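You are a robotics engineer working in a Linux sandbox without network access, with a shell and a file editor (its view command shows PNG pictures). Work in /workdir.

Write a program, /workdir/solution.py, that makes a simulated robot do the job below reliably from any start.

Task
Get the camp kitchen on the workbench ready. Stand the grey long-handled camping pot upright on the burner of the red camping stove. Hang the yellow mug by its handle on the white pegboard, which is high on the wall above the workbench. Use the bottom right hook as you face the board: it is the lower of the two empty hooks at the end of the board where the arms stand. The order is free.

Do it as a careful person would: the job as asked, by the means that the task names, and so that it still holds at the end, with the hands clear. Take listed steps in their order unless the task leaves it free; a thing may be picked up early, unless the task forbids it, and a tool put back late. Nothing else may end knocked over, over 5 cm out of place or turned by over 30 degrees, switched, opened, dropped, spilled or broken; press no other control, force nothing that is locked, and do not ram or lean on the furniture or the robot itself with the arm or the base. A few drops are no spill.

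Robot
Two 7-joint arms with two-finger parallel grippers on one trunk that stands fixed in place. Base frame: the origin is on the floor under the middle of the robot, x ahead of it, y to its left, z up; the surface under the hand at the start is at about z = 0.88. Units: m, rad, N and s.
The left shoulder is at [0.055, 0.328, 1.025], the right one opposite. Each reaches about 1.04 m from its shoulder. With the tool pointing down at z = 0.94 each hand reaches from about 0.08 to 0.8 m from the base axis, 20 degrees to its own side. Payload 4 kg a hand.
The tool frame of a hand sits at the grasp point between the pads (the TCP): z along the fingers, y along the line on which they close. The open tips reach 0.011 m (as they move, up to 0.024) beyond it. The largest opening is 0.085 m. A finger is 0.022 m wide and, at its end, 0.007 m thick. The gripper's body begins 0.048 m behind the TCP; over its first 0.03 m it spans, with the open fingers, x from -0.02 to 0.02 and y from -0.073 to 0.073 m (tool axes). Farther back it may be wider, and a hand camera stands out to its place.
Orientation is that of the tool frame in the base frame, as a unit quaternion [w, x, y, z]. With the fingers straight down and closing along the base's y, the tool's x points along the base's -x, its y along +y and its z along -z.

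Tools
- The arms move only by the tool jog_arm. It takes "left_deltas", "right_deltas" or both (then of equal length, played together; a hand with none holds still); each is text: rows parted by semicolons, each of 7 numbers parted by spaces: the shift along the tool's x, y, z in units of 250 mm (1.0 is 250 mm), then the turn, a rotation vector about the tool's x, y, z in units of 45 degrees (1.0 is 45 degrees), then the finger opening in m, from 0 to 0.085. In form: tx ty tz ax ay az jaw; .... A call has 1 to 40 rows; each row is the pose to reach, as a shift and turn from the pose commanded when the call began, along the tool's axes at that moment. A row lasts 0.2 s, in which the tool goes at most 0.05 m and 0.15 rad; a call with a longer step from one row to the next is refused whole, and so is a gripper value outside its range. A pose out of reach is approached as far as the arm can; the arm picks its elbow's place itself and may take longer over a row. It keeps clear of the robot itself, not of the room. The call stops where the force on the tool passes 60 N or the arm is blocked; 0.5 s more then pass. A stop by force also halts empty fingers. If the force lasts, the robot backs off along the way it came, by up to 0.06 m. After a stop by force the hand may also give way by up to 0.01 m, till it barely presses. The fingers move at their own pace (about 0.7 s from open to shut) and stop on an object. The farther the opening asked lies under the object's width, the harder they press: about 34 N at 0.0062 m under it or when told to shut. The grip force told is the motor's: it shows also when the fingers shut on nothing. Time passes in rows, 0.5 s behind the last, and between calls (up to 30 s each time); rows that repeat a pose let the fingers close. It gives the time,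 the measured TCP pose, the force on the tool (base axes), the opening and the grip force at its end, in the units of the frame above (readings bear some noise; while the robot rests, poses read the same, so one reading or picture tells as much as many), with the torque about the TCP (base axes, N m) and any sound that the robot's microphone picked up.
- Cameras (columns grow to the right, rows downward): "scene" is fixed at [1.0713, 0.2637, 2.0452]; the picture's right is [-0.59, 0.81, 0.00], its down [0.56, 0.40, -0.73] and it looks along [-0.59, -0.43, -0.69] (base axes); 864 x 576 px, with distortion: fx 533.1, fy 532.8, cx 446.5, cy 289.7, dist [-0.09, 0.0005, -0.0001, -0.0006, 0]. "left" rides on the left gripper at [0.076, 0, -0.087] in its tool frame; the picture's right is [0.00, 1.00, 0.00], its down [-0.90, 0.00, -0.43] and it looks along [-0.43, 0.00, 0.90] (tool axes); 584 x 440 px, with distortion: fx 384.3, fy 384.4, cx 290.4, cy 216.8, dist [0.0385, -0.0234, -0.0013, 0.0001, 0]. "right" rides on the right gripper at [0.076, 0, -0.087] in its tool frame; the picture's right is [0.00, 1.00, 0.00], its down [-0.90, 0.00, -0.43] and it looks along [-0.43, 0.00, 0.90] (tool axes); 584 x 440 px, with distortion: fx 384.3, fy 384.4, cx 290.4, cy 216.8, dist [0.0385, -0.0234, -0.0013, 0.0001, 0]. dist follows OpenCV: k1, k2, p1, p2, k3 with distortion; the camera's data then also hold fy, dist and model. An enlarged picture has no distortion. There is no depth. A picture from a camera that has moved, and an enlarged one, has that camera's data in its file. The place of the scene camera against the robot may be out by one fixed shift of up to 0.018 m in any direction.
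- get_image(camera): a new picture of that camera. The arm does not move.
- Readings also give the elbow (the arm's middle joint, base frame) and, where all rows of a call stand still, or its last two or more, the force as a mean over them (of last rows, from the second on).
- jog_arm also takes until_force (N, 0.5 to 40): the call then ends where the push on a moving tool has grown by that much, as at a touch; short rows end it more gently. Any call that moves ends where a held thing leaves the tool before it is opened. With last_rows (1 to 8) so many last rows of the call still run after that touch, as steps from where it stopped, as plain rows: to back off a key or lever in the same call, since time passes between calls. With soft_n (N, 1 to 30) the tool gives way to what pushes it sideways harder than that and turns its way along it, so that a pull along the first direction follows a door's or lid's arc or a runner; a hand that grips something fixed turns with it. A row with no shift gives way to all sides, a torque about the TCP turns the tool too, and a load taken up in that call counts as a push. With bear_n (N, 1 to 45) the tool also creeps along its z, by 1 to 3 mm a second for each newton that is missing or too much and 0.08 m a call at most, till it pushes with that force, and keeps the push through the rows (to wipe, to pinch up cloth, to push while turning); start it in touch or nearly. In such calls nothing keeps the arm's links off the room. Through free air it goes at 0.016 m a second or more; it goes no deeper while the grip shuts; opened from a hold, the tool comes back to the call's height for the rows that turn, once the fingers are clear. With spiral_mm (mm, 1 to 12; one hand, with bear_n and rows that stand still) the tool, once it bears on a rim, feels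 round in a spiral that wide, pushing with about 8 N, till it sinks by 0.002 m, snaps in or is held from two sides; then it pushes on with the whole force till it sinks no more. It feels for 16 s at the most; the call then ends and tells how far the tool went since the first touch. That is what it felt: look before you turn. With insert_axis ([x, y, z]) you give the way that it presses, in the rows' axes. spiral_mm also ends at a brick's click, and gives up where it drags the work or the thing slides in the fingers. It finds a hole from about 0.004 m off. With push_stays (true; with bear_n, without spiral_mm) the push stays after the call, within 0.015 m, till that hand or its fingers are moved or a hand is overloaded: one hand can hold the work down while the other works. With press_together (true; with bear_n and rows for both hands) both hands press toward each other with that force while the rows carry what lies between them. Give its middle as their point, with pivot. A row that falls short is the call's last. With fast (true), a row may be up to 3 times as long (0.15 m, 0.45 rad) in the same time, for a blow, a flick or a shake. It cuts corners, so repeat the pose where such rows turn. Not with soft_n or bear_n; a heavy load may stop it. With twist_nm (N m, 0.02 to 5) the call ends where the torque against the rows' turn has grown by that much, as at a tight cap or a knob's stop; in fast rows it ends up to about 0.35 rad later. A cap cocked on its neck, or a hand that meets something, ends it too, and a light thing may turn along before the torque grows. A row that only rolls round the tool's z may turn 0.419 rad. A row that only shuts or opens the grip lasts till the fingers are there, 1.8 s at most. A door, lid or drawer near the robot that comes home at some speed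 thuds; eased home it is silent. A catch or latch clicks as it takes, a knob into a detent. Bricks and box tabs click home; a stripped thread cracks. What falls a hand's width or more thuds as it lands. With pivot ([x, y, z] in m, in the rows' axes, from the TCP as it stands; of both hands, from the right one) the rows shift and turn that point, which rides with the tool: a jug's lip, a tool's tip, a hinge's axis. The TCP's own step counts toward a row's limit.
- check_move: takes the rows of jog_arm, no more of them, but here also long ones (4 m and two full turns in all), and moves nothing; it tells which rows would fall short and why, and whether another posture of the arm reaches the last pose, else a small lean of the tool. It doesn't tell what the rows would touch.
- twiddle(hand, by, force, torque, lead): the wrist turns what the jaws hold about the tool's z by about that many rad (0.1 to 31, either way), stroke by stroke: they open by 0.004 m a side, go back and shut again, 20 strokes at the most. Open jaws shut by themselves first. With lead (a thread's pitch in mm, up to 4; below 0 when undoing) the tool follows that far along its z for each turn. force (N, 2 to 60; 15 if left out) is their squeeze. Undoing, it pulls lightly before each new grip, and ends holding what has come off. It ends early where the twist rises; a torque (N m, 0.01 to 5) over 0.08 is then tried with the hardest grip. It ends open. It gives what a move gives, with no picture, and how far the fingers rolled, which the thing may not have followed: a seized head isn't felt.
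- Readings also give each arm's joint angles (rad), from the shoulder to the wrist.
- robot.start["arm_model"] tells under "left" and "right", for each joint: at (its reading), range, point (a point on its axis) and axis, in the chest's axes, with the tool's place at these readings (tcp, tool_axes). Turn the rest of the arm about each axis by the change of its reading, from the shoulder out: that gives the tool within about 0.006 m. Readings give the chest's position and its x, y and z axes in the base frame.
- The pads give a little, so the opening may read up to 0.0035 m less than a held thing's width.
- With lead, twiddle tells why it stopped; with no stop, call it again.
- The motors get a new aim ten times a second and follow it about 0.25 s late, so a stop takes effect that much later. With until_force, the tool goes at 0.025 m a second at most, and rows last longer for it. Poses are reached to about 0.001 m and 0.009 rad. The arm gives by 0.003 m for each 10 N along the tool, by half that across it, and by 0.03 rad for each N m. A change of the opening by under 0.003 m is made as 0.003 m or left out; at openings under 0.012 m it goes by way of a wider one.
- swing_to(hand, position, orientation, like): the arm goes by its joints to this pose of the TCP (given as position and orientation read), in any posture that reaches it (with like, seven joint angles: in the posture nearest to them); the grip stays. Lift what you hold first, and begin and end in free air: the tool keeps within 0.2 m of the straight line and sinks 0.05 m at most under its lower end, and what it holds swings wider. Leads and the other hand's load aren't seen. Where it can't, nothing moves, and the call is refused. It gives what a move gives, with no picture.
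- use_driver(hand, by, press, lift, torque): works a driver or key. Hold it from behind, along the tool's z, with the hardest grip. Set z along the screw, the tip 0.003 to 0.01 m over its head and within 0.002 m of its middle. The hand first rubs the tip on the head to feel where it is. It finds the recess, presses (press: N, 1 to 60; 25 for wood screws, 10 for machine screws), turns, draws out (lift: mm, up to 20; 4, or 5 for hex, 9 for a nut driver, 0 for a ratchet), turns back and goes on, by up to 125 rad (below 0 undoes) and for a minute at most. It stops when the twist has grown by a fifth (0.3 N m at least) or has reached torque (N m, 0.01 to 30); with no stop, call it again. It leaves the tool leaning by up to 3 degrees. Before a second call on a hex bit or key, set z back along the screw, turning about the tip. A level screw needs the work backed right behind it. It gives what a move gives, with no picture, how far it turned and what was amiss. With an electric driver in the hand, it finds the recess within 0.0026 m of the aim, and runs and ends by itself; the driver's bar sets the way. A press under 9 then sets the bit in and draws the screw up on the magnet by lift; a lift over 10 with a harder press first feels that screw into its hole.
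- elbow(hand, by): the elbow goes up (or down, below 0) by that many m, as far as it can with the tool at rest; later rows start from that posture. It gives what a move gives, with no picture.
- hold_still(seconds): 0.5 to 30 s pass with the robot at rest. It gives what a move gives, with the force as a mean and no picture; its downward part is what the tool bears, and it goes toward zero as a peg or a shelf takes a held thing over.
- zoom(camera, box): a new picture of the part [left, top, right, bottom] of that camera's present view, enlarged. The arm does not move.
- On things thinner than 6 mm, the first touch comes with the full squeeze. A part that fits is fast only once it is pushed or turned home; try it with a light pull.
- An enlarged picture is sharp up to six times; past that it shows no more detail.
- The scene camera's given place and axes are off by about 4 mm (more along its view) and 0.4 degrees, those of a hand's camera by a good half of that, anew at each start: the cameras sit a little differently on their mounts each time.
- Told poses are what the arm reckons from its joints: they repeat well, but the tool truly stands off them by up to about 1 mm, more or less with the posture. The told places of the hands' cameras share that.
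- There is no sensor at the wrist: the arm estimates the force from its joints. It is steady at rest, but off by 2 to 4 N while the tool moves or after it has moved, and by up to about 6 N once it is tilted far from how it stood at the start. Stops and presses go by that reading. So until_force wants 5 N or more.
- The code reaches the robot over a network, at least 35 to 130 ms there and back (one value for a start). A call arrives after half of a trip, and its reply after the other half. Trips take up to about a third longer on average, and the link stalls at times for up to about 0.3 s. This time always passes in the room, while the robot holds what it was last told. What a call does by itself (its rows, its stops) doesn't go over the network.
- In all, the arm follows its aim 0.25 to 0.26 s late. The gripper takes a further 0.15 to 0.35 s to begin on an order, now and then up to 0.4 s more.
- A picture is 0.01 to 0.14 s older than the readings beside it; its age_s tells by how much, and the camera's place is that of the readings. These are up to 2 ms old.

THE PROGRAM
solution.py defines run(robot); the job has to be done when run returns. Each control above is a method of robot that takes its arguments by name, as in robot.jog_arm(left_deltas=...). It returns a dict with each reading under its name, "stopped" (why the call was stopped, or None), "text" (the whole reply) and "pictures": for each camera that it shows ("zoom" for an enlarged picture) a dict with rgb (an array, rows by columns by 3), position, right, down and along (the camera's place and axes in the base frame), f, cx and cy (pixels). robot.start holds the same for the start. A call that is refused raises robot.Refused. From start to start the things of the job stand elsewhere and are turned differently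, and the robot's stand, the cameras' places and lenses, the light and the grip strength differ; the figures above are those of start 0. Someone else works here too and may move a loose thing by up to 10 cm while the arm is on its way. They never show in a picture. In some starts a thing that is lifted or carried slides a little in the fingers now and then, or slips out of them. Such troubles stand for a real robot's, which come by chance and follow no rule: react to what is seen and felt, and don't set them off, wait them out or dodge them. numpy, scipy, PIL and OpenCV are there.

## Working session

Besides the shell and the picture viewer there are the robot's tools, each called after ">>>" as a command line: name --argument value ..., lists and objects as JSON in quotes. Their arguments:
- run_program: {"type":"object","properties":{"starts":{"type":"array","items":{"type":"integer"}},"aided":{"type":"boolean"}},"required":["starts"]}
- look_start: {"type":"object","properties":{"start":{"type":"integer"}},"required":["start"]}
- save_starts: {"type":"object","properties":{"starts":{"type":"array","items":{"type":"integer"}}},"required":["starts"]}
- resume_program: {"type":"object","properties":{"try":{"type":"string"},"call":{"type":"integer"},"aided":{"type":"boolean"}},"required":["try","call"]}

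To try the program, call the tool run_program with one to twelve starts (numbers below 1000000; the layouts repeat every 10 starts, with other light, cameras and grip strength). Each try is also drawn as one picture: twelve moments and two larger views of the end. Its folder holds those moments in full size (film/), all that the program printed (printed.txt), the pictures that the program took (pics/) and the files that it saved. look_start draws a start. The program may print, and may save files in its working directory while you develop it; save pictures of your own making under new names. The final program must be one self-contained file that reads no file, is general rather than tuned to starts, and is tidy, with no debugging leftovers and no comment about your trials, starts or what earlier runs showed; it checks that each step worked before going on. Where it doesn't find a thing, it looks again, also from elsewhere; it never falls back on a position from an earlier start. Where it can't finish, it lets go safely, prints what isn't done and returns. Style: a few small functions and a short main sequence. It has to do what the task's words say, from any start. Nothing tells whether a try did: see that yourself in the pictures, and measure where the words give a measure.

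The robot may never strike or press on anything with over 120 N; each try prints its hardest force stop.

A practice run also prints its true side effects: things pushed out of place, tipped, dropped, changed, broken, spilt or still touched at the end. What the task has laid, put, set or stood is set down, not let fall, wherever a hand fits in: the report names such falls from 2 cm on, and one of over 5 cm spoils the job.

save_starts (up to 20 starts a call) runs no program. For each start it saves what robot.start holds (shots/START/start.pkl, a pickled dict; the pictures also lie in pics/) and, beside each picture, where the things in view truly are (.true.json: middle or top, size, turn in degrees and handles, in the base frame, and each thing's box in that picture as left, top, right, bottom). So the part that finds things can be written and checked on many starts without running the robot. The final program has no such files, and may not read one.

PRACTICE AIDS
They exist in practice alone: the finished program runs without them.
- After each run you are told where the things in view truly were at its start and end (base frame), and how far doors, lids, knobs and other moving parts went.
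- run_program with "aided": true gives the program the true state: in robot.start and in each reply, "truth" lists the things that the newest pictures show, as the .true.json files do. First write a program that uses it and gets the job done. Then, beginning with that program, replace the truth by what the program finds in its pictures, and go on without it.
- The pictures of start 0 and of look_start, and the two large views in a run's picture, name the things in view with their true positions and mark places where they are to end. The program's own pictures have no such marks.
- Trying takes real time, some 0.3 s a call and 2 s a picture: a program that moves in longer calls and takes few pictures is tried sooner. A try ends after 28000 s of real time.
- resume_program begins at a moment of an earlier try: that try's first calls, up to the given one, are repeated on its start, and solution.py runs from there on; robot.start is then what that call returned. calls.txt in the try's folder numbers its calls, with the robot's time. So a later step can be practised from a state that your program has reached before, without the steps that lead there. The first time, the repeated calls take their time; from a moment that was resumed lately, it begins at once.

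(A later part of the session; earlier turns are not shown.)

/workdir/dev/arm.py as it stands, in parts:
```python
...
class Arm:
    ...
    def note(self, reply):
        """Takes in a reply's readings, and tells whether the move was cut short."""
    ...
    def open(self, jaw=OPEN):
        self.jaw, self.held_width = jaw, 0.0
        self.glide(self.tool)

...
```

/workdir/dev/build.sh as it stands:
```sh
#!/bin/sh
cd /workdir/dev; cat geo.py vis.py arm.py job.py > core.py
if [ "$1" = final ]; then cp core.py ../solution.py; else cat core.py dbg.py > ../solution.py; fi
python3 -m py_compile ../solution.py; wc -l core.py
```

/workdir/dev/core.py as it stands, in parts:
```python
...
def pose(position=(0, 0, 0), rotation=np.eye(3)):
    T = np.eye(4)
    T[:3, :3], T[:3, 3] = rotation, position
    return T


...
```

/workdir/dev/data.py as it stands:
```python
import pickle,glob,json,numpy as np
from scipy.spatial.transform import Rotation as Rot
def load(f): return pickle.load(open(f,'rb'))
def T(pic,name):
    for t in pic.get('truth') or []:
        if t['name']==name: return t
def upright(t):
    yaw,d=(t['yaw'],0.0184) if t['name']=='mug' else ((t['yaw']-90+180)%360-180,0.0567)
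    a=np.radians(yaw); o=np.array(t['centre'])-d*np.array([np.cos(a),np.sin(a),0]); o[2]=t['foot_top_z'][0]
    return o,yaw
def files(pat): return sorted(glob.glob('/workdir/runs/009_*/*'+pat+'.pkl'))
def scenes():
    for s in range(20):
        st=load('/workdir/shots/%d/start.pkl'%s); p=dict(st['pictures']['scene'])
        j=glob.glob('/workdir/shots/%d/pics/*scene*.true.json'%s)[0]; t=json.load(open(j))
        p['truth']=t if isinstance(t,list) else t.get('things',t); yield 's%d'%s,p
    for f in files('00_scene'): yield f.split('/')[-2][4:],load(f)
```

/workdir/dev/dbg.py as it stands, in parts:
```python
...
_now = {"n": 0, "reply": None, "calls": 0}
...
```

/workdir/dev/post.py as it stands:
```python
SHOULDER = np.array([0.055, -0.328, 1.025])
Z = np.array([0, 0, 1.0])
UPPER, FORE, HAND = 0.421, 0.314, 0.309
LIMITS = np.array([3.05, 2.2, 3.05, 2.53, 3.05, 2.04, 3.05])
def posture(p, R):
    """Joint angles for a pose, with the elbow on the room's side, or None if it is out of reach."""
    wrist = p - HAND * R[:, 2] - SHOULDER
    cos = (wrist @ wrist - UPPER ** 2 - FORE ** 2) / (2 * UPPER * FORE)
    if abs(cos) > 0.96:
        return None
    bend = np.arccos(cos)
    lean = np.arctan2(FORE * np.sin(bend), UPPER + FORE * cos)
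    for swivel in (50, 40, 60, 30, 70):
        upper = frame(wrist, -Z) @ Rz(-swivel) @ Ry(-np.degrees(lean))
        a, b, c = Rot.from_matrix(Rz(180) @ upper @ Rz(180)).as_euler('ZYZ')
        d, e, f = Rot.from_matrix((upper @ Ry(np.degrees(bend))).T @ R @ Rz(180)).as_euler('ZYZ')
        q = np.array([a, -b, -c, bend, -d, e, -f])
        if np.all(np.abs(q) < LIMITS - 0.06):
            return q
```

```bash
cd /workdir; cat dev/arm.py dev/job.py dev/dbg.py
```

```text
# ---------------------------------------------------------------- the right arm

OPEN = 0.085
GOOD_FIT = 0.3
CLUTTER_TOP = BENCH + 0.135
HOVER = BENCH + 0.24
SHOULDER = np.array([0.055, -0.328, 1.025])
UPPER_ARM, FOREARM, HAND = 0.421, 0.314, 0.309
JOINT_LIMITS = np.array([2.99, 2.14, 2.99, 2.47, 2.99, 1.98, 2.99])
HAND_POINTS = np.vstack([grid([-0.012, 0.012], [-0.056, 0.056], [0.012]), grid([-0.022, 0.022], [-0.076, 0.076], [-0.035, -0.07]),
                         ring(0.05, -0.11, 8), ring(0.05, -0.17, 8), ring(0.055, -0.24, 8),
                         grid([0.098], [-0.025, 0.025], [-0.08]), grid([0.095], [-0.05, 0.05], [-0.135])])


class Setback(Exception):
    """A step went wrong in a way that a new look and a new try may mend."""


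class Lost(Setback):
    """The held thing has left the fingers."""


def hand(azimuth, lean, roll=180):
    """The tool pointing down, leant towards an azimuth; the camera is on top, or below with roll 0."""
    return turn(Z, azimuth) @ turn(Y, 180 - lean) @ turn(Z, roll)


def aimed(attitude, point, distance):
    """The tool pose from which the hand camera sees a point in the middle of its picture."""
    return pose(point) @ attitude @ pose(-np.array([0.076, 0, -0.087]) - distance * np.array([-0.43, 0, 0.9]))


def backed(T, distance):
    return T @ pose(-distance * Z)


def raised(T, height):
    return pose(height * Z) @ T


def hovering(T):
    return raised(T, max(HOVER - T[2, 3], 0))


def between(A, B, step, angle):
    """Poses on the straight way from A to B, at most a step in m and an angle in rad apart."""
    shift, twist = B[:3, 3] - A[:3, 3], Rotation.from_matrix(A[:3, :3].T @ B[:3, :3]).as_rotvec()
    count = int(max(norm(shift) / step, norm(twist) / angle)) + 1
    return [pose(A[:3, 3] + s * shift, A[:3, :3] @ Rotation.from_rotvec(s * twist).as_matrix())
            for s in np.arange(1, count + 1) / count]


def posture(T):
    """Joint angles for a tool pose with the elbow up and away from the wall, or None if it is out of reach."""
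    wrist = backed(T, HAND)[:3, 3] - SHOULDER
    cosine = (wrist @ wrist - UPPER_ARM ** 2 - FOREARM ** 2) / (2 * UPPER_ARM * FOREARM)
    if abs(cosine) > 0.96:
        return None
    bend = np.degrees(np.arccos(cosine))
    rise = np.degrees(np.arctan2(FOREARM * np.sqrt(1 - cosine ** 2), UPPER_ARM + FOREARM * cosine))
    for swivel in (50, 40, 60, 30, 70):
        upper = pose(rotation=frame(wrist, -Z)) @ turn(Z, -swivel) @ turn(Y, -rise)
        a, b, c = euler(turn(Z, 180) @ upper @ turn(Z, 180))
        d, e, f = euler(inv(upper @ turn(Y, bend)) @ T @ turn(Z, 180))
        angles = np.array([a, -b, -c, np.radians(bend), -d, e, -f])
        if np.all(abs(angles) < JOINT_LIMITS):
            return angles
    return None


def euler(T):
    """A rotation as turns about z, y and z."""
    return np.arctan2(T[1, 2], T[0, 2]), np.radians(tilt(T)), np.arctan2(T[2, 1], -T[2, 0])


class Arm:
    """Moves the right arm, watches what it holds and remembers where its camera saw bare wood."""

    def __init__(self, robot):
        self.robot = robot
        self.jaw, self.held_width = OPEN, 0.0
        self.camera_shift = np.zeros(3)
        self.bare = []
        self.note(robot.start)

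    def note(self, reply):
        """Takes in a reply's readings, and tells whether the move was cut short."""
        w, x, y, z = reply["right_orientation"]
        self.tool = pose(reply["right_position"], Rotation.from_quat([x, y, z, w]).as_matrix())
        self.width, self.joints = reply["right_width"], reply["right_joint angles"]
        stopped = reply.get("stopped") or ""
        if self.held_width and (self.width < 0.6 * self.held_width or "left the tool" in stopped):
            self.held_width = 0.0
            raise Lost("it slipped out of the fingers")
        return bool(stopped)

    def glide(self, *waypoints, step=0.03, angle=0.12, **options):
        """Goes straight through the waypoints, and tells whether it was stopped on the way."""
        path = [T for A, B in zip((self.tool,) + waypoints, waypoints) for T in between(A, B, step, angle)]
        for first in range(0, len(path), 40):
            moves = [inv(self.tool) @ T for T in path[first:first + 40]]
            rows = [[*move[:3, 3] / 0.25, *Rotation.from_matrix(move[:3, :3]).as_rotvec() / (np.pi / 4), self.jaw] for move in moves]
            text = ";".join(" ".join("%.5f" % value for value in row) for row in rows)
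            if self.note(self.robot.jog_arm(right_deltas=text, **options)):
                return True
        return False

    def swing(self, goal):
        """Goes through free air in short swings, each of which sets the elbow anew."""
        for T in between(self.tool, goal, 0.3, 0.9):
            x, y, z, w = Rotation.from_matrix(T[:3, :3]).as_quat()
            like = posture(T)
            try:
                stopped = self.note(self.robot.swing_to(hand="right", position=T[:3, 3].tolist(), orientation=[w, x, y, z],
                                                        like=list(map(float, self.joints if like is None else like))))
            except self.robot.Refused:
                stopped = self.glide(T)
            if stopped:
                break
        if np.any(np.greater(apart(self.tool, goal), (0.015, 5))):
            raise Setback("the arm did not get there")

    def open(self, jaw=OPEN):
        self.jaw, self.held_width = jaw, 0.0
        self.glide(self.tool)

    def shut(self, narrowest, widest):
        self.jaw = 0.0
        self.glide(self.tool)
        if not narrowest < self.width < widest:
            raise Setback("the fingers did not close on it")
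        self.held_width = self.width

    def picture(self, box=None):
        reply = self.robot.get_image(camera="right") if box is None else self.robot.zoom(camera="right", box=box)
        self.note(reply)
        return reply["pictures"]["right" if box is None else "zoom"]

    def view(self, picture, frame_change=pose()):
        """A picture from where the hand is, with the camera's place corrected and the fingers left out."""
        view = View(picture, frame_change @ pose(self.tool[:3, :3] @ self.camera_shift))
        return view.without(fingers(self.width, 0.004), frame_change @ self.tool)

    def look(self):
        view = self.view(self.picture())
        if view.axes[2, 2] < -0.6:
            self.bare.append((view, cv2.morphologyEx(view.evidence(wood), cv2.MORPH_OPEN, np.ones((5, 5)))))
        return view

    def crowding(self, T):
        """How much of the hand, at this pose, lies over places that were not seen to be bare."""
        points = placed(T, HAND_POINTS)
        if points[:, 2].min() < BENCH + 0.004:
            return np.inf
        both = np.vstack([points, points * (1, 1, 0) + BENCH * Z])
        seen = np.max([view.sample(mask, both) for view, mask in self.bare], axis=0).reshape(2, -1).max(0)
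        return (1 - seen) @ np.where(points[:, 2] < CLUTTER_TOP, 1, 0.1)


# ---------------------------------------------------------------- looking

REST = pose((0.45, -0.25, 1.15)) @ hand(0, 0)
BENCH_POINTS = [np.array([x, y, BENCH]) for x, y in ((0.42, -0.2), (0.55, -0.42), (0.72, -0.15), (0.55, 0), (0.3, -0.35))]
FACING_WALL = pose(rotation=frame(-X, Z)) @ hand(-50, 60, 0)
BELOW_WALL = pose((0.54, -0.3, 1.38)) @ turn(X, 20) @ FACING_WALL
WALL_VIEWS = [BELOW_WALL] + [pose(position) @ turn(Z, -10) @ turn(X, 25) @ FACING_WALL
                             for position in ((0.58, -0.38, 1.47), (0.54, -0.34, 1.54), (0.62, -0.3, 1.48))]


def viewpoint(point):
    """A reachable pose for a look at a point on the bench, leaning the more the farther off it is."""
    poses = (aimed(hand(azimuth, lean), point, 0.33)
             for lean in range(int(np.interp(point[0], (0.45, 0.75), (5, 45))), 65, 5) for azimuth in (-35, -15, 0))
    return next((hovering(T) for T in poses if posture(hovering(T)) is not None), REST)


def hunches(arm, thing, last):
    """Points worth a look: where the thing last was, where the scene camera sees it, then the whole bench."""
    if last is not None:
        yield last
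    scene = View(arm.robot.get_image(camera="scene")["pictures"]["scene"])
    yield placed(search(thing, scene, [pose()], SLID_AND_TURNED)[0], thing.middle)
    yield from BENCH_POINTS


def locate(arm, thing, last=None):
    """The pose of a thing on the bench, from a picture that has it near the middle."""
    for point in hunches(arm, thing, last):
        for _ in range(2):
            arm.swing(viewpoint(point))
            T, quality = recognise(thing, arm.look())
            point, aim = placed(T, thing.middle), point
            if quality > GOOD_FIT and norm(point - aim) < 0.07:
                return T
            if quality < GOOD_FIT / 2:
                break
    raise Setback("it was not to be seen on the bench")


def calibrate(arm, pictures):
    """Finds how far the hand camera is off its told place, from where the open fingertips show."""
    views = [View(picture, inv(tool)) for picture, tool in pictures]
    for view in views:
        view.clear[int(0.85 * len(view.clear)):] = 0
    T, quality = refine(fingers(arm.width), views, pose(), SHIFTED, (0.002, 0.001))
    if quality > GOOD_FIT and norm(T[:3, 3]) < 0.01:
        arm.camera_shift = -T[:3, 3]


def measure_hook(arm, guess):
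    """The hook's pose from two close, enlarged pictures, and the fit's quality."""
    middle = placed(guess, (0, -0.037, -0.017))
    plain, enlarged = [], []
    for lean in (42, 8):
        arm.swing(aimed(turn(X, lean) @ FACING_WALL, middle, 0.24))
        picture = arm.picture()
        u, v = View(picture).project(middle).astype(int).tolist()
        plain.append((picture, arm.tool))
        enlarged.append((arm.picture([u - 120, v - 90, u + 120, v + 90]), arm.tool))
    arm.swing(BELOW_WALL)
    calibrate(arm, plain)
    views = [View(picture, pose(tool[:3, :3] @ arm.camera_shift)) for picture, tool in enlarged]
    return refine(HOOK, views, guess, UPRIGHT)


def find_hook(arm):
    """The two-pronged hook at the near end of the pegboard; its origin lies between the prongs' tips."""
    places = grid(np.arange(0.45, 0.85, 0.004), np.arange(-0.72, -0.42, 0.005), np.arange(1.35, 1.7, 0.004))
    arm.swing(pose((0.52, -0.25, 1.2)) @ hand(-60, 50, 0))
    views = []
    for T in WALL_VIEWS:
        arm.swing(T)
        views.append(arm.look())
        if len(views) > 1:
            fits = [refine(HOOK, views, pose(place), SHIFTED, (0.003,)) for place in likely_places(HOOK, views, places, 3)]
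            hook, quality = max(fits, key=lambda fit: fit[1])
            if quality > GOOD_FIT:
                hook, quality = measure_hook(arm, hook)
                if quality > 1.4 * GOOD_FIT:
                    return hook
    raise Setback("the hook was not to be seen")


def grip_now(arm, thing, grip, free):
    """The tool's pose in the held thing's frame as the camera shows it, since things slide in the fingers."""
    T, quality = refine(thing, [arm.view(arm.picture(), inv(arm.tool))], inv(grip), free)
    return inv(T) if quality > GOOD_FIT else grip


# ---------------------------------------------------------------- taking and putting

def effort(arm, T):
    """How awkward a tool pose near the bench is; infinite if it cannot be reached from above."""
    before = backed(T, 0.08)
    crowding = arm.crowding(T) + arm.crowding(before) / 2
    if crowding == np.inf or any(posture(step) is None for step in (T, before, hovering(before), hovering(T))):
        return np.inf
    return crowding + (180 - tilt(T)) / 20


def take(arm, thing, T, grip, jaw, widths):
    """Closes in on a thing, looking again at each stage, and grips it; returns its pose."""
    arm.open(jaw)
    arm.swing(hovering(backed(T @ grip, 0.08)))
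    for distance in (0.08, 0.035, 0):
        if distance == 0.08:
            stopped = arm.glide(backed(T @ grip, distance))
        else:
            stopped = arm.glide(backed(T @ grip, distance), step=0.01, until_force=7)
        seen, quality = refine(thing, [arm.look()], T, SLID)
        if stopped or quality < GOOD_FIT or apart(seen, T)[0] > 0.008:
            raise Setback("it is not where it was")
        T = seen if distance else T
    arm.shut(*widths)
    return T


def set_down(arm, goal):
    """Lowers the held thing until something bears it."""
    arm.glide(raised(goal, 0.012), step=0.02)
    for _ in range(3):
        arm.glide(raised(goal, -0.012), step=0.002, until_force=5)
        if arm.tool[2, 3] < goal[2, 3] + 0.006:
            break


def let_go(arm, jaw):
    """Opens the fingers, draws them back and rises clear of the bench."""
    arm.open(jaw)
    if arm.tool[2, 3] < HOVER - 0.01:
        clear = backed(arm.tool, 0.07)
        arm.glide(clear, hovering(clear), step=0.02)


# ---------------------------------------------------------------- the pot

PINCH = 0.04
POT_GRIPS = [turn(Z, around) @ pose((0.0685, 0, 0.057)) @ hand(way, lean)
             for around in (36, -36, 72, -72) for way in (-90, 90) for lean in (0, 15, 30)]


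def plan_pot(arm, pot, burner):
    """A pinch on the pot's wall, and the pot's pose on the burner, its handle as far from the aisle as can be."""
    options = []
    for rank, grip in enumerate(POT_GRIPS):
        cost = effort(arm, pot @ grip) + rank / 8
        for degrees in range(170, -10, -20) if cost < np.inf else ():
            goal = pose(burner[:3, 3]) @ turn(Z, degrees)
            if posture(goal @ grip) is not None and posture(raised(goal, 0.04) @ grip) is not None:
                roll = abs(posture(goal @ grip) - posture(pot @ grip))[6]
                options.append((cost + (170 - degrees) / 30 + 50 * (roll > 2.4), grip, goal))
    if not options:
        raise Setback("it is out of reach")
    return min(options, key=lambda option: option[0])[1:]


def find_burner_by(arm, pot, burner):
    """The burner's pose from a picture in which the pot hides part of it; None if it is not where it was."""
    seen, quality = refine(BURNER, [arm.look().without(POT_BULK, pot)], burner, SLID)
    return seen if quality > GOOD_FIT and apart(seen, burner)[0] < 0.015 else None


def move_pot(arm, pot, burner):
    grip, goal = plan_pot(arm, pot, burner)
    pot = take(arm, POT, pot, grip, PINCH, (0.001, 0.012))
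    lifted = raised(pot, 0.015) @ grip
    arm.glide(lifted, step=0.005)
    clear = pose(-0.025 * pot[:3, 0] * (1, 1, 0)) @ lifted
    over = raised(goal, 0.03) @ grip
    halfway = pose(clear[:3, 3] * (1, 1, 0) + max(over[2, 3], clear[2, 3]) * Z, between(clear, over, 1, 0.3)[-3:][0][:3, :3])
    arm.glide(clear, halfway, over, step=0.025)
    grip = grip_now(arm, POT, grip, ANYHOW)
    set_down(arm, goal @ grip)
    let_go(arm, PINCH)


def stand_pot(arm, bench_spots):
    """Stands the pot on the burner, and notes where on the bench it has left room."""
    burner, last = locate(arm, BURNER), None
    for _ in range(8):
        try:
            pot = locate(arm, POT, last)
            if norm(pot[:2, 3] - burner[:2, 3]) < 0.15:
                burner = find_burner_by(arm, pot, burner)
                if burner is None:
                    burner = locate(arm, BURNER)
                if tilt(pot) < 5 and apart(pot, burner)[0] < 0.015:
                    return
            bench_spots.append(pot)
            move_pot(arm, pot, burner)
        except Setback as setback:
            print("pot:", setback)
            let_go(arm, PINCH)
        last = arm.tool[:3, 3] * (1, 1, 0) + (BENCH + 0.1) * Z
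    raise Setback("too many tries went wrong")


# ---------------------------------------------------------------- the mug

HANDLE_BAR = np.array([0.0713, 0, 0.05])
HANG_GRIP = pose(0.075 * Z) @ hand(-50, 60, 0)
MUG_GRIPS = [pose(np.interp(lean, (65, 115), (0.075, 0.025)) * Z) @ hand(around, lean, roll)
             for around in range(-50, 51, 10) for lean in (20, 30, 35, 40, 45, 50, 60, 75, 90, 105, 120, 135) for roll in (0, 180)]
MUG_GRIPS += [pose(0.075 * Z) @ hand(around, lean, roll) for around in (130, 145, -145, -130) for lean in (20, 35, 50) for roll in (0, 180)]
THREADING = [(0.02, 0.026, 30), (-0.003, 0.017, 30), (-0.022, -0.001, 30), (-0.032, -0.001, 0)]


def plan_mug(arm, mug, spot):
    """The hanging grip and None if that can be had at once, or else a grip and a pose to put the mug in first."""
    if effort(arm, mug @ HANG_GRIP) < 6 and norm(mug[:2, 3] - spot[:2]) < 0.15:
        return HANG_GRIP, None
    goals = [(effort(arm, T @ HANG_GRIP) + abs(degrees + 45) / 20, T)
             for degrees in range(-180, 180, 15) for T in [pose(spot) @ turn(Z, degrees)]]
    goals = [(min(cost, 20), T) for cost, T in goals]
    if tilt(mug) > 45:
        lying = pose(spot + 0.041 * Z) @ pose(rotation=frame(mug[:3, 2] * (1, 1, 0) + 1e-6 * X, mug[:3, 0])) @ pose(-0.048 * Z)
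        goals += [(30, pose(spot) @ turn(Z, degrees) @ pose(-spot) @ lying) for degrees in range(0, 360, 30)]
    takes = sorted(((effort(arm, mug @ grip), grip) for grip in MUG_GRIPS), key=lambda option: option[0])
    options = []
    for cost, grip in itertools.takewhile(lambda option: option[0] < np.inf, takes[:60]):
        for goal_cost, goal in goals:
            total = cost + goal_cost + effort(arm, goal @ grip) / 2
            if total < np.inf:
                roll = abs(posture(goal @ grip) - posture(mug @ grip))[6]
                options.append((total + roll + 50 * (roll > 2.4), grip, goal))
    if not options:
        raise Setback("it is out of reach")
    return min(options, key=lambda option: option[0])[1:]


def carry_mug(arm, grip, goal):
    """Takes the held mug over the things on the bench and sets it down."""
    arm.glide(raised(arm.tool, 0.02), step=0.01)
    arm.glide(hovering(arm.tool))
    arm.swing(hovering(goal @ grip))
    set_down(arm, goal @ grip_now(arm, MUG, grip, [0, 2, 4]))
    let_go(arm, OPEN)


def at_hook(hook, out, up, lean):
    """The mug's pose with its handle's bar so far out from and above the prongs' tips."""
    return hook @ pose((0, out, up)) @ turn(X, lean) @ pose(rotation=frame(-X, Z)) @ pose(-HANDLE_BAR)


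def thread_mug(arm, hook):
    """Slips the held mug's handle over the prongs, and tells whether they then bear it."""
    grip = HANG_GRIP
    arm.swing(at_hook(hook, 0.05, 0.03, 30) @ grip)
    grip = grip_now(arm, MUG, grip, [0, 2, 4])
    way = [at_hook(hook, 0.05, 0.03, 30) @ grip]
    arm.glide(way[0])
    for station in THREADING:
        if arm.glide(at_hook(hook, *station) @ grip, step=0.005, angle=0.06, until_force=6):
            break
        way.append(arm.tool)
    else:
        if arm.glide(raised(arm.tool, -0.02), step=0.001, until_force=5):
            return True
    arm.glide(*way[::-1], step=0.005, angle=0.06)
    return False


def hangs(arm, hook):
    """Whether the camera shows the mug with its handle over the prongs."""
    mug, quality = refine(MUG, [arm.look()], at_hook(hook, -0.032, -0.012, 0), ANYHOW)
    return quality > GOOD_FIT and norm(placed(inv(hook) @ mug, MUG.middle) - (0, -0.04, -0.083)) < 0.035


def hook_mug(arm, hook):
    """Takes the held mug up and hangs it, or else puts it back."""
    start = arm.tool
    arm.glide(raised(start, 0.02), step=0.01)
    arm.glide(hovering(start))
    arm.swing(pose((0.55, -0.33, 1.4)) @ turn(X, 30) @ FACING_WALL)
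    if not any(thread_mug(arm, hook) for _ in range(3)):
        arm.swing(BELOW_WALL)
        arm.swing(hovering(start))
        set_down(arm, start)
        raise Setback("its handle did not go over the hook")
    arm.open()
    arm.glide(backed(arm.tool, 0.03), step=0.005)
    arm.glide(backed(arm.tool, 0.08), step=0.02)
    hung = hangs(arm, hook)
    arm.swing(BELOW_WALL)
    if not hung:
        raise Setback("it did not stay on the hook")


def hang_mug(arm, hook, spot):
    last = None
    for _ in range(12):
        try:
            mug = locate(arm, MUG, last)
            last = placed(mug, MUG.middle)
            grip, goal = plan_mug(arm, mug, spot)
            take(arm, MUG, mug, grip, OPEN, (0.074, 0.083))
            if goal is None:
                return hook_mug(arm, hook)
            carry_mug(arm, grip, goal)
            last = placed(goal, MUG.middle)
        except Setback as setback:
            print("mug:", setback)
            last = None if isinstance(setback, Lost) else last
            let_go(arm, OPEN)
    raise Setback("too many tries went wrong")


def run(robot):
    arm = Arm(robot)
    x, y, z, w = Rotation.from_matrix(REST[:3, :3]).as_quat()
    arm.note(robot.swing_to(hand="right", position=REST[:3, 3].tolist(), orientation=[w, x, y, z], like=posture(REST).tolist()))
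    arm.open()
    hook = find_hook(arm)
    spots = []
    stand_pot(arm, spots)
    hang_mug(arm, hook, placed(spots[0], 0.02 * X) * (1, 1, 0) + BENCH * Z)


# ================= practice wrapper (not part of the final program)
import pickle, sys, traceback, builtins
_run = run
_log = open("log.txt", "w")
_now = {"n": 0, "reply": None, "calls": 0}
def _say(*a):
    builtins.print(*a, file=_log, flush=True)
def _p(T):
    return "(%.4f %.4f %.4f y%.0f t%.0f)" % (*T[:3, 3], heading(T), tilt(T))
def _fmt(v):
    if isinstance(v, np.ndarray) and v.shape == (4, 4): return _p(v)
    if isinstance(v, tuple): return " ".join(map(_fmt, v))
    if isinstance(v, (float, np.floating)): return "%.2f" % v
    return str(v)
def _truth(r):
    return " ".join("%s%s y%s t%s" % (t["name"][-3:], t["centre"], t["yaw"], t["tilt"]) for t in r.get("truth") or [] if t["name"] in ("mug", "camping pot"))
class _Robot:
    def __init__(s, robot):
        s._r, s.start, s.Refused = robot, robot.start, robot.Refused
    def __getattr__(s, name):
        def call(**kw):
            who = [f.name for f in traceback.extract_stack()[:-1] if f.name not in ("call", "wrapped", "<genexpr>", "picture")][-2:]
            try:
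                r = getattr(s._r, name)(**kw)
            except s.Refused as e:
                _say("   REFUSED", name, who, e); raise
            _now["calls"] += 1
            w, x, y, z = r["right_orientation"]
            tool = pose(r["right_position"], Rotation.from_quat([x, y, z, w]).as_matrix())
            if name in ("get_image", "zoom"):
                _now["n"] += 1
                pic = dict(r["pictures"]["zoom" if name == "zoom" else kw["camera"]])
                pic.update(truth=r.get("truth"), tool=(tool[:3, 3], tool[:3, :3]), width=r["right_width"])
                pickle.dump(pic, open("%02d_%s.pkl" % (_now["n"], "_".join(who)), "wb"))
                _say("   #%d pic %02d" % (_now["calls"], _now["n"]), *who, _truth(r))
            else:
                _say("   #%d t%.0f" % (_now["calls"], r["time_s"]), *who, _p(tool), "w", r["right_width"], "q", np.round(r["right_joint angles"], 1).tolist(), "F", r["right_contact_force"], _truth(r), ("STOP " + r["stopped"][:90]) if r["stopped"] else "")
            return r
        return call
def _trace(name):
    f = globals()[name]
    def wrapped(*a, **k):
        out = f(*a, **k)
        who = traceback.extract_stack()[-2].name
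        if not (name == "refine" and who in ("search", "<listcomp>")):
            _say(name, "in", who, "->", _fmt(out))
        return out
    globals()[name] = wrapped
for _n in ("refine", "recognise", "plan_pot", "plan_mug", "hangs", "thread_mug"):
    _trace(_n)
def print(*a):
    _say("PRINT", *a); builtins.print(*a)
def run(robot):
    try:
        _run(_Robot(robot))
    except Exception:
        _say(traceback.format_exc()); builtins.print(traceback.format_exc()[-300:])
```

```bash
cd /workdir; sh dev/build.sh; ls runs | tail -3
```

```text
745 core.py
009_start29
009_start33
009_start37
```

>>> run_program --starts '[0]' --aided true

```text
start 0: the program ran to its end; ended at 23 s after 9 calls; force stops 0; side effects: none; picture: runs/010_start0/film.png
truly, at the start (base frame, m): camping pot middle [0.424, -0.12, 0.923], turned 110.0 degrees; butane table stove trivet top [0.515, -0.41, 0.983], turned 180.0 degrees; mug middle [0.78, -0.139, 0.936], turned -90.0 degrees; bottom right pegboard hook top [0.632, -0.571, 1.553], turned 180.0 degrees; butane table stove knob middle [0.355, -0.271, 0.918], turned to 0.0 degrees (shut 0.0, open 180.0); butane canister middle [0.353, -0.41, 0.922], turned 180.0 degrees; butane table stove canister lock middle [0.333, -0.472, 0.936], slid to 0.0 (shut 0.0, open 0.016); butane table stove middle [0.47, -0.41, 0.931], turned 180.0 degrees; chalk drawer middle [0.384, -0.562, 1.278], slid to 0.0 (shut 0.0, open 0.105); felt pads drawer middle [0.281, -0.562, 1.278], slid to 0.0 (shut 0.0, open 0.105); eyelets drawer middle [0.384, -0.562, 1.346], slid to 0.0 (shut 0.0, open 0.105); rivets drawer middle [0.281, -0.562, 1.346], slid to 0.0 (shut 0.0, open 0.105); empty seltzer can middle [0.58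, -0.16, 0.941], turned -20.0 degrees; fuses drawer middle [0.384, -0.562, 1.414], slid to 0.0 (shut 0.0, open 0.105); cotters drawer middle [0.178, -0.562, 1.346], slid to 0.0 (shut 0.0, open 0.105); can crusher lever middle [0.731, -0.329, 1.231], turned to 88.0 degrees (shut 0.0, open 88.0)
truly, at the end (base frame, m): camping pot middle [0.424, -0.12, 0.923], turned 110.0 degrees; butane table stove trivet top [0.515, -0.41, 0.983], turned 180.0 degrees; mug middle [0.78, -0.139, 0.936], turned -90.0 degrees; bottom right pegboard hook top [0.632, -0.571, 1.553], turned 180.0 degrees; can crusher lever middle [0.731, -0.329, 1.231], turned to 88.0 degrees (shut 0.0, open 88.0); eyelets drawer middle [0.384, -0.562, 1.346], slid to 0.0 (shut 0.0, open 0.105); fuses drawer middle [0.384, -0.562, 1.414], slid to 0.0 (shut 0.0, open 0.105); chalk drawer middle [0.384, -0.562, 1.278], slid to 0.0 (shut 0.0, open 0.105); screws drawer middle [0.384, -0.562, 1.482], slid to 0.0 (shut 0.0, open 0.105); can crusher ram middle [0.75, -0.25, 1.108], slid to 0.115 (shut 0.0, open 0.115); braces drawer middle [0.384, -0.562, 1.55], slid to 0.0 (shut 0.0, open 0.105); rivets drawer middle [0.281, -0.562, 1.346], slid to 0.0 (shut 0.0, open 0.105); wire nuts drawer middle [0.281, -0.562, 1.414], slid to 0.0 (shut 0.0, open 0.105); felt pads drawer middle [0.281, -0.562, 1.278], slid to 0.0 (shut 0.0, open 0.105); anchors drawer middle [0.281, -0.562, 1.482], slid to 0.0 (shut 0.0, open 0.105); small nuts drawer middle [0.384, -0.562, 1.618], slid to 0.0 (shut 0.0, open 0.105)
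truly, parts that move: butane table stove knob turns from 0 (shut) to 180 (open) degrees: 0 at the start, 0 to 0 on the way, 0 at the end; butane table stove canister lock slides from 0 (shut) to 16 (open) mm: 0 at the start, 0 to 0 on the way, 0 at the end; chalk drawer slides from 0 (shut) to 105 (open) mm: 0 at the start, 0 to 0 on the way, 0 at the end; felt pads drawer slides from 0 (shut) to 105 (open) mm: 0 at the start, 0 to 0 on the way, 0 at the end; eyelets drawer slides from 0 (shut) to 105 (open) mm: 0 at the start, 0 to 0 on the way, 0 at the end; rivets drawer slides from 0 (shut) to 105 (open) mm: 0 at the start, 0 to 0 on the way, 0 at the end; fuses drawer slides from 0 (shut) to 105 (open) mm: 0 at the start, 0 to 0 on the way, 0 at the end; cotters drawer slides from 0 (shut) to 105 (open) mm: 0 at the start, 0 to 0 on the way, 0 at the end
 = self.robot.get_image(camera="right") if box is None else self.robot.zoom(camera="right", box=box)
            ~~~~~~~~~~~~~~~~~~~~^^^^^^^^^^^^^^^^
  File "solution.py", line 775, in call
    w, x, y, z = r["right_orientation"]
                 ~^^^^^^^^^^^^^^^^^^^^^
KeyError: 'right_orientation'
```

```bash
cd /workdir; cat runs/010_start0/log.txt | cut -c1-250; cat runs/010_start0/calls.txt | cut -c1-200; grep -n "get_image\|zoom" dev/lib.py dev/e5.py dev/post.py | head; ls runs/010_start0 runs/010_start0/pics; cat runs/010_start0/pics/*right.json | tail -30
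```

```text
   #1 t9 run run (0.4498 -0.2503 1.1500 y-0 t180) w 0.0851 q [-2.1, -0.5, -1.6, 1.3, -0.5, 1.8, 0.4] F [0.3, 0.7, -1.1] pot[0.424, -0.12, 0.923] y110.0 t0 mug[0.78, -0.139, 0.936] y-90.0 t0 
   #2 t10 open glide (0.4498 -0.2504 1.1501 y-0 t180) w 0.0851 q [-2.1, -0.5, -1.6, 1.3, -0.5, 1.8, 0.4] F [0.3, 0.7, -1.0] pot[0.424, -0.12, 0.923] y110.0 t0 mug[0.78, -0.139, 0.936] y-90.0 t0 
   #3 t12 find_hook swing (0.4733 -0.2506 1.1665 y36 t160) w 0.0851 q [-2.2, -0.6, -1.8, 1.0, -0.3, 1.9, 0.9] F [0.1, 0.9, -1.3] pot[0.424, -0.12, 0.923] y110.0 t0 mug[0.78, -0.139, 0.936] y-90.0 t0 
   #4 t15 find_hook swing (0.4969 -0.2504 1.1835 y72 t143) w 0.0851 q [-2.0, -0.6, -1.9, 1.0, 0.0, 1.7, 1.4] F [-0.9, 1.7, -1.8] pot[0.424, -0.12, 0.923] y110.0 t0 mug[0.78, -0.139, 0.936] y-90.0 t0 
   #5 t17 find_hook swing (0.5202 -0.2499 1.2003 y120 t130) w 0.0851 q [-1.7, -0.6, -1.7, 1.3, 0.2, 1.3, 2.0] F [-1.4, 1.5, -2.2] pot[0.424, -0.12, 0.923] y110.0 t0 mug[0.78, -0.139, 0.936] y-90.0 t0 
   #6 t21 find_hook swing (0.5301 -0.2751 1.2904 y54 t102) w 0.0851 q [-1.4, -0.6, -1.5, 1.6, 0.7, 0.9, 1.0] F [-0.7, 0.9, -3.4] pot[0.424, -0.12, 0.923] y110.0 t0 mug[0.78, -0.139, 0.936] y-90.0 t0 
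   REFUSED swing_to ['find_hook', 'swing'] it found no way there; nothing moved
   #7 t23 swing glide (0.5406 -0.2993 1.3800 y28 t73) w 0.0851 q [-1.7, -1.0, -1.4, 1.6, 0.9, 0.8, 0.0] F [-3.5, 1.3, -5.0] pot[0.424, -0.12, 0.923] y110.0 t0 mug[0.78, -0.139, 0.936] y-90.0 t0 
Traceback (most recent call last):
  File "solution.py", line 802, in run
    _run(_Robot(robot))
    ~~~~^^^^^^^^^^^^^^^
  File "solution.py", line 742, in run
    hook = find_hook(arm)
  File "solution.py", line 502, in find_hook
    views.append(arm.look())
                 ~~~~~~~~^^
  File "solution.py", line 414, in look
    view = self.view(self.picture())
                     ~~~~~~~~~~~~^^
  File "solution.py", line 404, in picture
    reply = self.robot.get_image(camera="right") if box is None else self.robot.zoom(camera="right", box=box)
            ~~~~~~~~~~~~~~~~~~~~^^^^^^^^^^^^^^^^
  File "solution.py", line 775, in call
    w, x, y, z = r["right_orientation"]
                 ~^^^^^^^^^^^^^^^^^^^^^
KeyError: 'right_orientation'

1 9.2 s swing_to
2 10.0 s jog_arm
3 12.2 s swing_to
4 14.6 s swing_to
5 16.9 s swing_to
6 20.6 s swing_to
7 22.7 s jog_arm
8 22.8 s get_image
dev/lib.py:49:        r = s.robot.get_image(camera=cam) if box is None else s.robot.zoom(camera=cam, box=[int(b) for b in box])
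dev/lib.py:50:        pic = r['pictures'][cam if box is None else 'zoom']
dev/lib.py:76:def zoom_at(a, name, P, half):
dev/lib.py:85:    t = truth(a.robot.get_image(camera='scene'), 'mug')
dev/e5.py:37:        r = s.robot.get_image(camera=cam) if box is None else s.robot.zoom(camera=cam, box=[int(b) for b in box])
dev/e5.py:38:        pic = dict(r['pictures'][cam if box is None else 'zoom'])
runs/010_start0:
calls.txt
film
film.png
log.txt
pics
printed.txt
solution.py

runs/010_start0/pics:
000_left.json
000_left.png
000_right.json
000_right.png
000_scene.json
000_scene.png
012_right.json
012_right.png
{"position": [0.2981, -0.3348, 1.2161], "right": [-0.0002, 1.0, -0.002], "down": [0.9017, 0.001, 0.4324], "along": [0.4324, -0.0018, -0.9017], "f": 384.3, "cx": 290.4, "cy": 216.8, "fy": 384.4, "dist": [0.0385, -0.0234, -0.0013, 0.0001, 0], "model": "radial", "age_s": 0.105}{"position": [0.5634, -0.1924, 1.3407], "right": [0.0004, 0.3459, 0.9383], "down": [-0.9974, -0.0683, 0.0256], "along": [0.0729, -0.9358, 0.3449], "f": 384.3, "cx": 290.4, "cy": 216.8, "fy": 384.4, "dist": [0.0385, -0.0234, -0.0013, 0.0001, 0], "model": "radial", "age_s": 0.114}
```

```bash
cd /workdir/dev; python3 - <<'E'
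s=open('arm.py').read()
s=s.replace('''        reply = self.robot.get_image(camera="right") if box is None else self.robot.zoom(camera="right", box=box)
        self.note(reply)
        return reply["pictures"]["right" if box is None else "zoom"]
''','''        if box is None:
            return self.robot.get_image(camera="right")["pictures"]["right"]
        return self.robot.zoom(camera="right", box=box)["pictures"]["zoom"]
''')
open('arm.py','w').write(s)
s=open('dbg.py').read()
s=s.replace('''            w, x, y, z = r["right_orientation"]
            tool = pose(r["right_position"], Rotation.from_quat([x, y, z, w]).as_matrix())
''','''            if "right_orientation" in r:
                _now["reply"] = r
            q = _now["reply"] or s.start
            w, x, y, z = q["right_orientation"]
            tool = pose(q["right_position"], Rotation.from_quat([x, y, z, w]).as_matrix())
''').replace('width=r["right_width"])','width=q["right_width"])')
open('dbg.py','w').write(s)
E
sh build.sh
```

```text
745 core.py
```

>>> run_program --starts '[0]' --aided true

```text
start 0: the program ran to its end; ended at 66 s after 38 calls; force stops 0; side effects: none; picture: runs/011_start0/film.png
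truly, at the start (base frame, m): camping pot middle [0.424, -0.12, 0.923], turned 110.0 degrees; butane table stove trivet top [0.515, -0.41, 0.983], turned 180.0 degrees; mug middle [0.78, -0.139, 0.936], turned -90.0 degrees; bottom right pegboard hook top [0.632, -0.571, 1.553], turned 180.0 degrees; butane table stove knob middle [0.355, -0.271, 0.918], turned to 0.0 degrees (shut 0.0, open 180.0); butane canister middle [0.353, -0.41, 0.922], turned 180.0 degrees; butane table stove canister lock middle [0.333, -0.472, 0.936], slid to 0.0 (shut 0.0, open 0.016); butane table stove middle [0.47, -0.41, 0.931], turned 180.0 degrees; chalk drawer middle [0.384, -0.562, 1.278], slid to 0.0 (shut 0.0, open 0.105); felt pads drawer middle [0.281, -0.562, 1.278], slid to 0.0 (shut 0.0, open 0.105); eyelets drawer middle [0.384, -0.562, 1.346], slid to 0.0 (shut 0.0, open 0.105); rivets drawer middle [0.281, -0.562, 1.346], slid to 0.0 (shut 0.0, open 0.105); empty seltzer can middle [0.58, -0.16, 0.941], turned -20.0 degrees; fuses drawer middle [0.384, -0.562, 1.414], slid to 0.0 (shut 0.0, open 0.105); cotters drawer middle [0.178, -0.562, 1.346], slid to 0.0 (shut 0.0, open 0.105); can crusher lever middle [0.731, -0.329, 1.231], turned to 88.0 degrees (shut 0.0, open 88.0)
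truly, at the end (base frame, m): camping pot middle [0.424, -0.12, 0.923], turned 110.0 degrees; butane table stove trivet top [0.515, -0.41, 0.983], turned 180.0 degrees; mug middle [0.78, -0.139, 0.936], turned -90.0 degrees; bottom right pegboard hook top [0.632, -0.571, 1.553], turned 180.0 degrees; butane canister middle [0.353, -0.41, 0.922], turned 180.0 degrees; butane table stove canister lock middle [0.333, -0.472, 0.936], slid to 0.0 (shut 0.0, open 0.016); butane table stove knob middle [0.355, -0.271, 0.918], turned to 0.0 degrees (shut 0.0, open 180.0); chalk drawer middle [0.384, -0.562, 1.278], slid to 0.0 (shut 0.0, open 0.105); felt pads drawer middle [0.281, -0.562, 1.278], slid to 0.0 (shut 0.0, open 0.105); butane table stove middle [0.47, -0.41, 0.931], turned 180.0 degrees; shims drawer middle [0.178, -0.562, 1.278], slid to 0.0 (shut 0.0, open 0.105); eyelets drawer middle [0.384, -0.562, 1.346], slid to 0.0 (shut 0.0, open 0.105); rivets drawer middle [0.281, -0.562, 1.346], slid to 0.0 (shut 0.0, open 0.105); cotters drawer middle [0.178, -0.562, 1.346], slid to 0.0 (shut 0.0, open 0.105); fuses drawer middle [0.384, -0.562, 1.414], slid to 0.0 (shut 0.0, open 0.105); wire nuts drawer middle [0.281, -0.562, 1.414], slid to 0.0 (shut 0.0, open 0.105)
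truly, parts that move: butane table stove knob turns from 0 (shut) to 180 (open) degrees: 0 at the start, 0 to 0 on the way, 0 at the end; butane table stove canister lock slides from 0 (shut) to 16 (open) mm: 0 at the start, 0 to 0 on the way, 0 at the end; chalk drawer slides from 0 (shut) to 105 (open) mm: 0 at the start, 0 to 0 on the way, 0 at the end; felt pads drawer slides from 0 (shut) to 105 (open) mm: 0 at the start, 0 to 0 on the way, 0 at the end; eyelets drawer slides from 0 (shut) to 105 (open) mm: 0 at the start, 0 to 0 on the way, 0 at the end; rivets drawer slides from 0 (shut) to 105 (open) mm: 0 at the start, 0 to 0 on the way, 0 at the end; fuses drawer slides from 0 (shut) to 105 (open) mm: 0 at the start, 0 to 0 on the way, 0 at the end; cotters drawer slides from 0 (shut) to 105 (open) mm: 0 at the start, 0 to 0 on the way, 0 at the end
~~~~~^^^^^^^^^^^^
  File "solution.py", line 608, in stand_pot
    burner, last = locate(arm, BURNER), None
                   ~~~~~~^^^^^^^^^^^^^
  File "solution.py", line 466, in locate
    raise Setback("it was not to be seen on the bench")
<run_path>.Setback: it was not to be seen on the bench
```

```bash
cd /workdir; cat runs/011_start0/log.txt | sed 's/pot\[.*//' | cut -c1-200; ls runs/011_start0/*.pkl; cat dev/tv.py; cat dev/show.py
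```

```text
   #1 t9 run run (0.4502 -0.2502 1.1498 y0 t180) w 0.0851 q [-2.1, -0.5, -1.6, 1.3, -0.5, 1.8, 0.4] F [0.5, 0.6, -1.2] 
   #2 t10 open glide (0.4501 -0.2502 1.1497 y0 t180) w 0.0851 q [-2.1, -0.5, -1.6, 1.3, -0.5, 1.8, 0.4] F [0.7, 0.6, -1.2] 
   #3 t12 find_hook swing (0.4736 -0.2501 1.1663 y36 t160) w 0.0851 q [-2.2, -0.6, -1.8, 1.0, -0.3, 1.9, 0.9] F [-0.1, 1.1, -1.3] 
   #4 t15 find_hook swing (0.4969 -0.2496 1.1831 y72 t143) w 0.0851 q [-2.0, -0.7, -1.9, 1.0, 0.0, 1.7, 1.4] F [-0.7, 1.4, -1.8] 
   #5 t17 find_hook swing (0.5198 -0.2506 1.2005 y120 t130) w 0.0851 q [-1.7, -0.6, -1.7, 1.3, 0.2, 1.3, 2.0] F [-1.1, 1.0, -2.7] 
   #6 t21 find_hook swing (0.5297 -0.2751 1.2902 y54 t102) w 0.0851 q [-1.4, -0.6, -1.6, 1.6, 0.7, 0.9, 0.9] F [-0.8, 1.2, -3.4] 
   REFUSED swing_to ['find_hook', 'swing'] it found no way there; nothing moved
   #7 t23 swing glide (0.5405 -0.2992 1.3801 y29 t73) w 0.0851 q [-1.7, -1.0, -1.4, 1.6, 0.9, 0.8, 0.1] F [-3.2, 0.4, -2.8] 
   #8 pic 01 find_hook look 
   #9 t26 find_hook swing (0.5797 -0.3797 1.4705 y19 t77) w 0.0851 q [-2.1, -0.6, -2.0, 1.2, 1.3, 1.3, 0.2] F [-2.2, -0.7, -3.2] 
   #10 pic 02 find_hook look 
refine in find_hook -> (0.6313 -0.5310 1.5711 y0 t0) 0.59
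refine in find_hook -> (0.6313 -0.5310 1.5711 y0 t0) 0.59
refine in find_hook -> (0.6314 -0.5317 1.5717 y0 t0) 0.58
   #11 t31 measure_hook swing (0.5901 -0.4423 1.5586 y30 t92) w 0.0851 q [-2.2, -0.5, -1.8, 0.8, 0.6, 1.1, 0.7] F [-2.2, 0.8, -4.1] 
   #12 pic 03 find_hook measure_hook 
   #13 pic 04 find_hook measure_hook 
   REFUSED swing_to ['measure_hook', 'swing'] it found no way there; nothing moved
   #14 t33 swing glide (0.5903 -0.4620 1.4877 y26 t62) w 0.0851 q [-2.2, -1.1, -1.0, 1.6, 1.0, 0.0, -0.2] F [-3.2, -0.3, -2.5] 
   #15 pic 05 find_hook measure_hook 
   #16 pic 06 find_hook measure_hook 
   #17 t37 measure_hook swing (0.5400 -0.3001 1.3801 y29 t73) w 0.0851 q [-1.7, -0.7, -1.8, 1.6, 1.4, 1.2, -0.2] F [-2.3, -0.4, -1.8] 
refine in calibrate -> (-0.0013 0.0026 0.0012 y0 t0) 0.55
refine in measure_hook -> (0.6317 -0.5329 1.5705 y0 t0) 0.65
   #18 pic 07 locate hunches 
   #19 t41 locate swing (0.5338 -0.3363 1.3139 y15 t103) w 0.0851 q [-1.9, -0.7, -1.8, 1.2, 0.7, 1.4, -0.0] F [-1.2, 1.9, -2.0] 
   #20 t43 locate swing (0.5291 -0.3715 1.2484 y-10 t138) w 0.0851 q [-2.2, -0.6, -1.7, 1.0, 0.0, 1.6, 0.0] F [-1.7, 1.7, -2.8] 
   #21 t46 locate swing (0.5234 -0.4075 1.1829 y-35 t168) w 0.0851 q [-2.5, -0.5, -1.7, 1.1, -0.5, 1.7, 0.0] F [-0.1, 0.6, -1.8] 
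   #22 pic 08 locate look 
recognise in locate -> (0.3507 -0.5634 0.9745 y14 t0) 0.06
   #23 t48 locate swing (0.4585 -0.2270 1.1203 y-35 t175) w 0.0851 q [-2.0, -0.6, -1.6, 1.4, -0.5, 1.7, -0.3] F [0.8, 1.3, -1.7] 
   #24 pic 09 locate look 
recognise in locate -> (0.3692 -0.3563 0.9873 y76 t0) 0.07
   #25 t50 locate swing (0.5483 -0.4187 1.1196 y-35 t162) w 0.0851 q [-2.4, -0.6, -1.6, 1.4, -0.6, 1.4, 0.1] F [0.1, 0.3, -0.7] 
   #26 pic 10 locate look 
recognise in locate -> (0.5152 -0.4102 0.9836 y60 t0) 0.43
   #27 t52 locate swing (0.5292 -0.4200 1.1844 y-35 t167) w 0.0851 q [-2.6, -0.5, -1.6, 1.1, -0.6, 1.7, 0.1] F [0.1, 0.5, -2.8] 
   #28 pic 11 locate look 
recognise in locate -> (0.4400 -0.2562 0.9884 y172 t0) 0.07
   #29 t55 locate swing (0.5890 -0.2596 1.1517 y-35 t153) w 0.0851 q [-2.1, -0.6, -1.7, 1.2, -0.5, 1.3, -0.4] F [-0.9, 0.7, -2.1] 
   #30 t57 locate swing (0.6480 -0.0989 1.1199 y-35 t139) w 0.0851 q [-2.0, -0.8, -1.9, 1.0, -0.2, 1.2, -0.9] F [-1.0, 1.4, -1.5] 
   #31 pic 12 locate look 
recognise in locate -> (0.5674 -0.2238 0.9831 y-125 t0) 0.08
   #32 t60 locate swing (0.5476 0.0013 1.1204 y-35 t162) w 0.0851 q [-2.1, -0.8, -2.0, 0.7, -0.5, 1.7, -0.9] F [0.1, 1.2, -2.5] 
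   #33 pic 13 locate look 
recognise in locate -> (0.5791 -0.1874 0.9842 y156 t0) 0.01
   #34 t63 locate swing (0.4431 -0.1876 1.1201 y-35 t168) w 0.0851 q [-1.7, -0.5, -1.5, 1.5, -0.5, 1.5, -0.4] F [-0.6, -0.3, -0.9] 
   #35 t66 locate swing (0.3388 -0.3772 1.1202 y-35 t175) w 0.0851 q [-1.8, -0.5, -1.0, 1.7, -0.4, 1.6, 0.2] F [0.9, 1.3, -0.9] 
   #36 pic 14 locate look 
recognise in locate -> (0.2936 -0.4890 0.9860 y0 t0) 0.05
Traceback (most recent call last):
  File "solution.py", line 805, in run
    _run(_Robot(robot))
    ~~~~^^^^^^^^^^^^^^^
  File "solution.py", line 744, in run
    stand_pot(arm, spots)
    ~~~~~~~~~^^^^^^^^^^^^
  File "solution.py", line 608, in stand_pot
    burner, last = locate(arm, BURNER), None
                   ~~~~~~^^^^^^^^^^^^^
  File "solution.py", line 466, in locate
    raise Setback("it was not to be seen on the bench")
<run_path>.Setback: it was not to be seen on the bench

runs/011_start0/01_find_hook_look.pkl
runs/011_start0/02_find_hook_look.pkl
runs/011_start0/03_find_hook_measure_hook.pkl
runs/011_start0/04_find_hook_measure_hook.pkl
runs/011_start0/05_find_hook_measure_hook.pkl
runs/011_start0/06_find_hook_measure_hook.pkl
runs/011_start0/07_locate_hunches.pkl
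runs/011_start0/08_locate_look.pkl
runs/011_start0/09_locate_look.pkl
runs/011_start0/10_locate_look.pkl
runs/011_start0/11_locate_look.pkl
runs/011_start0/12_locate_look.pkl
runs/011_start0/13_locate_look.pkl
runs/011_start0/14_locate_look.pkl
import sys,time; sys.path.insert(0,'/workdir/dev')
from data import *
exec(open('/workdir/dev/geo.py').read()+open('/workdir/dev/vis.py').read())
np.set_printoptions(precision=1,suppress=True,linewidth=200)
def wrap(a): return (a+180)%360-180
def mkview(p,shift=None):
    if 'tool' not in p or norm(np.array(p['position'])-p['tool'][0])>0.2: return View(p)
    tool=pose(*p['tool'])
    v=View(p,pose() if shift is None else pose(tool[:3,:3]@shift))
    v.clear*=1-v.paint(fingers(p['width'],0.003),tool); return v
def overlay(v,items,name=None,crop=None):
    im=np.uint8(np.clip(np.exp(np.dstack(v.logs[::-1]))-15,0,255)).copy()
    for th,Tm in items:
        cs,_=cv2.findContours(v.paint(th,Tm),cv2.RETR_LIST,cv2.CHAIN_APPROX_NONE); cv2.drawContours(im,cs,-1,(255,0,255),1)
    if name: cv2.putText(im,name,(3,14),0,.5,(255,255,0))
    return im
def tile(ims,cols,w=480,out='/tmp/b.png'):
    ims=[cv2.resize(i,(w,w*3//4),interpolation=cv2.INTER_AREA) for i in ims]
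    while len(ims)%cols: ims.append(ims[0]*0)
    cv2.imwrite(out,np.vstack([np.hstack(ims[i:i+cols]) for i in range(0,len(ims),cols)]))
def bench(z): return grid(np.arange(.2,1.0,.008),np.arange(-.65,.3,.008),[z])
YAWS=[turn(Z,a) for a in range(0,360,45)]
def calib(d):
    ps=[load(glob.glob(d+'/*_%s.pkl'%n)[0]) for n in ('fine42',)]
    p=ps[0]; tool=pose(*p['tool']); v=View(p); v.clear[372:]=0
    m=Match(fingers(p['width']),[v],tool[:3,3],0.001); Tm=tool
    for st in (.003,.001,.0005): Tm=m.climb(Tm,SHIFTED,st)
    return -(inv(tool)@Tm)[:3,3]
import sys,pickle,cv2,numpy as np
out,cols,w=sys.argv[1],int(sys.argv[2]),int(sys.argv[3])
ims=[]
for f in sys.argv[4:]:
    im=pickle.load(open(f,'rb'))['rgb'][...,::-1].copy() if f.endswith('pkl') else cv2.imread(f)
    h=int(w*0.75); s=min(w/im.shape[1],h/im.shape[0]); im=cv2.resize(im,None,fx=s,fy=s,interpolation=cv2.INTER_AREA)
    c=np.zeros((h,w,3),np.uint8); c[:im.shape[0],:im.shape[1]]=im[:h,:w]
    cv2.putText(c,'/'.join(f.split('/')[-2:])[-32:-4],(3,13),0,0.45,(255,0,255),1); ims.append(c)
while len(ims)%cols: ims.append(np.zeros_like(ims[0]))
cv2.imwrite(out,np.vstack([np.hstack(ims[i:i+cols]) for i in range(0,len(ims),cols)]))
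```

```bash
cd /workdir; python3 dev/show.py /tmp/a.png 3 440 runs/011_start0/{01,02,04,08,10,11}*.pkl
```

```text
(no output)
```

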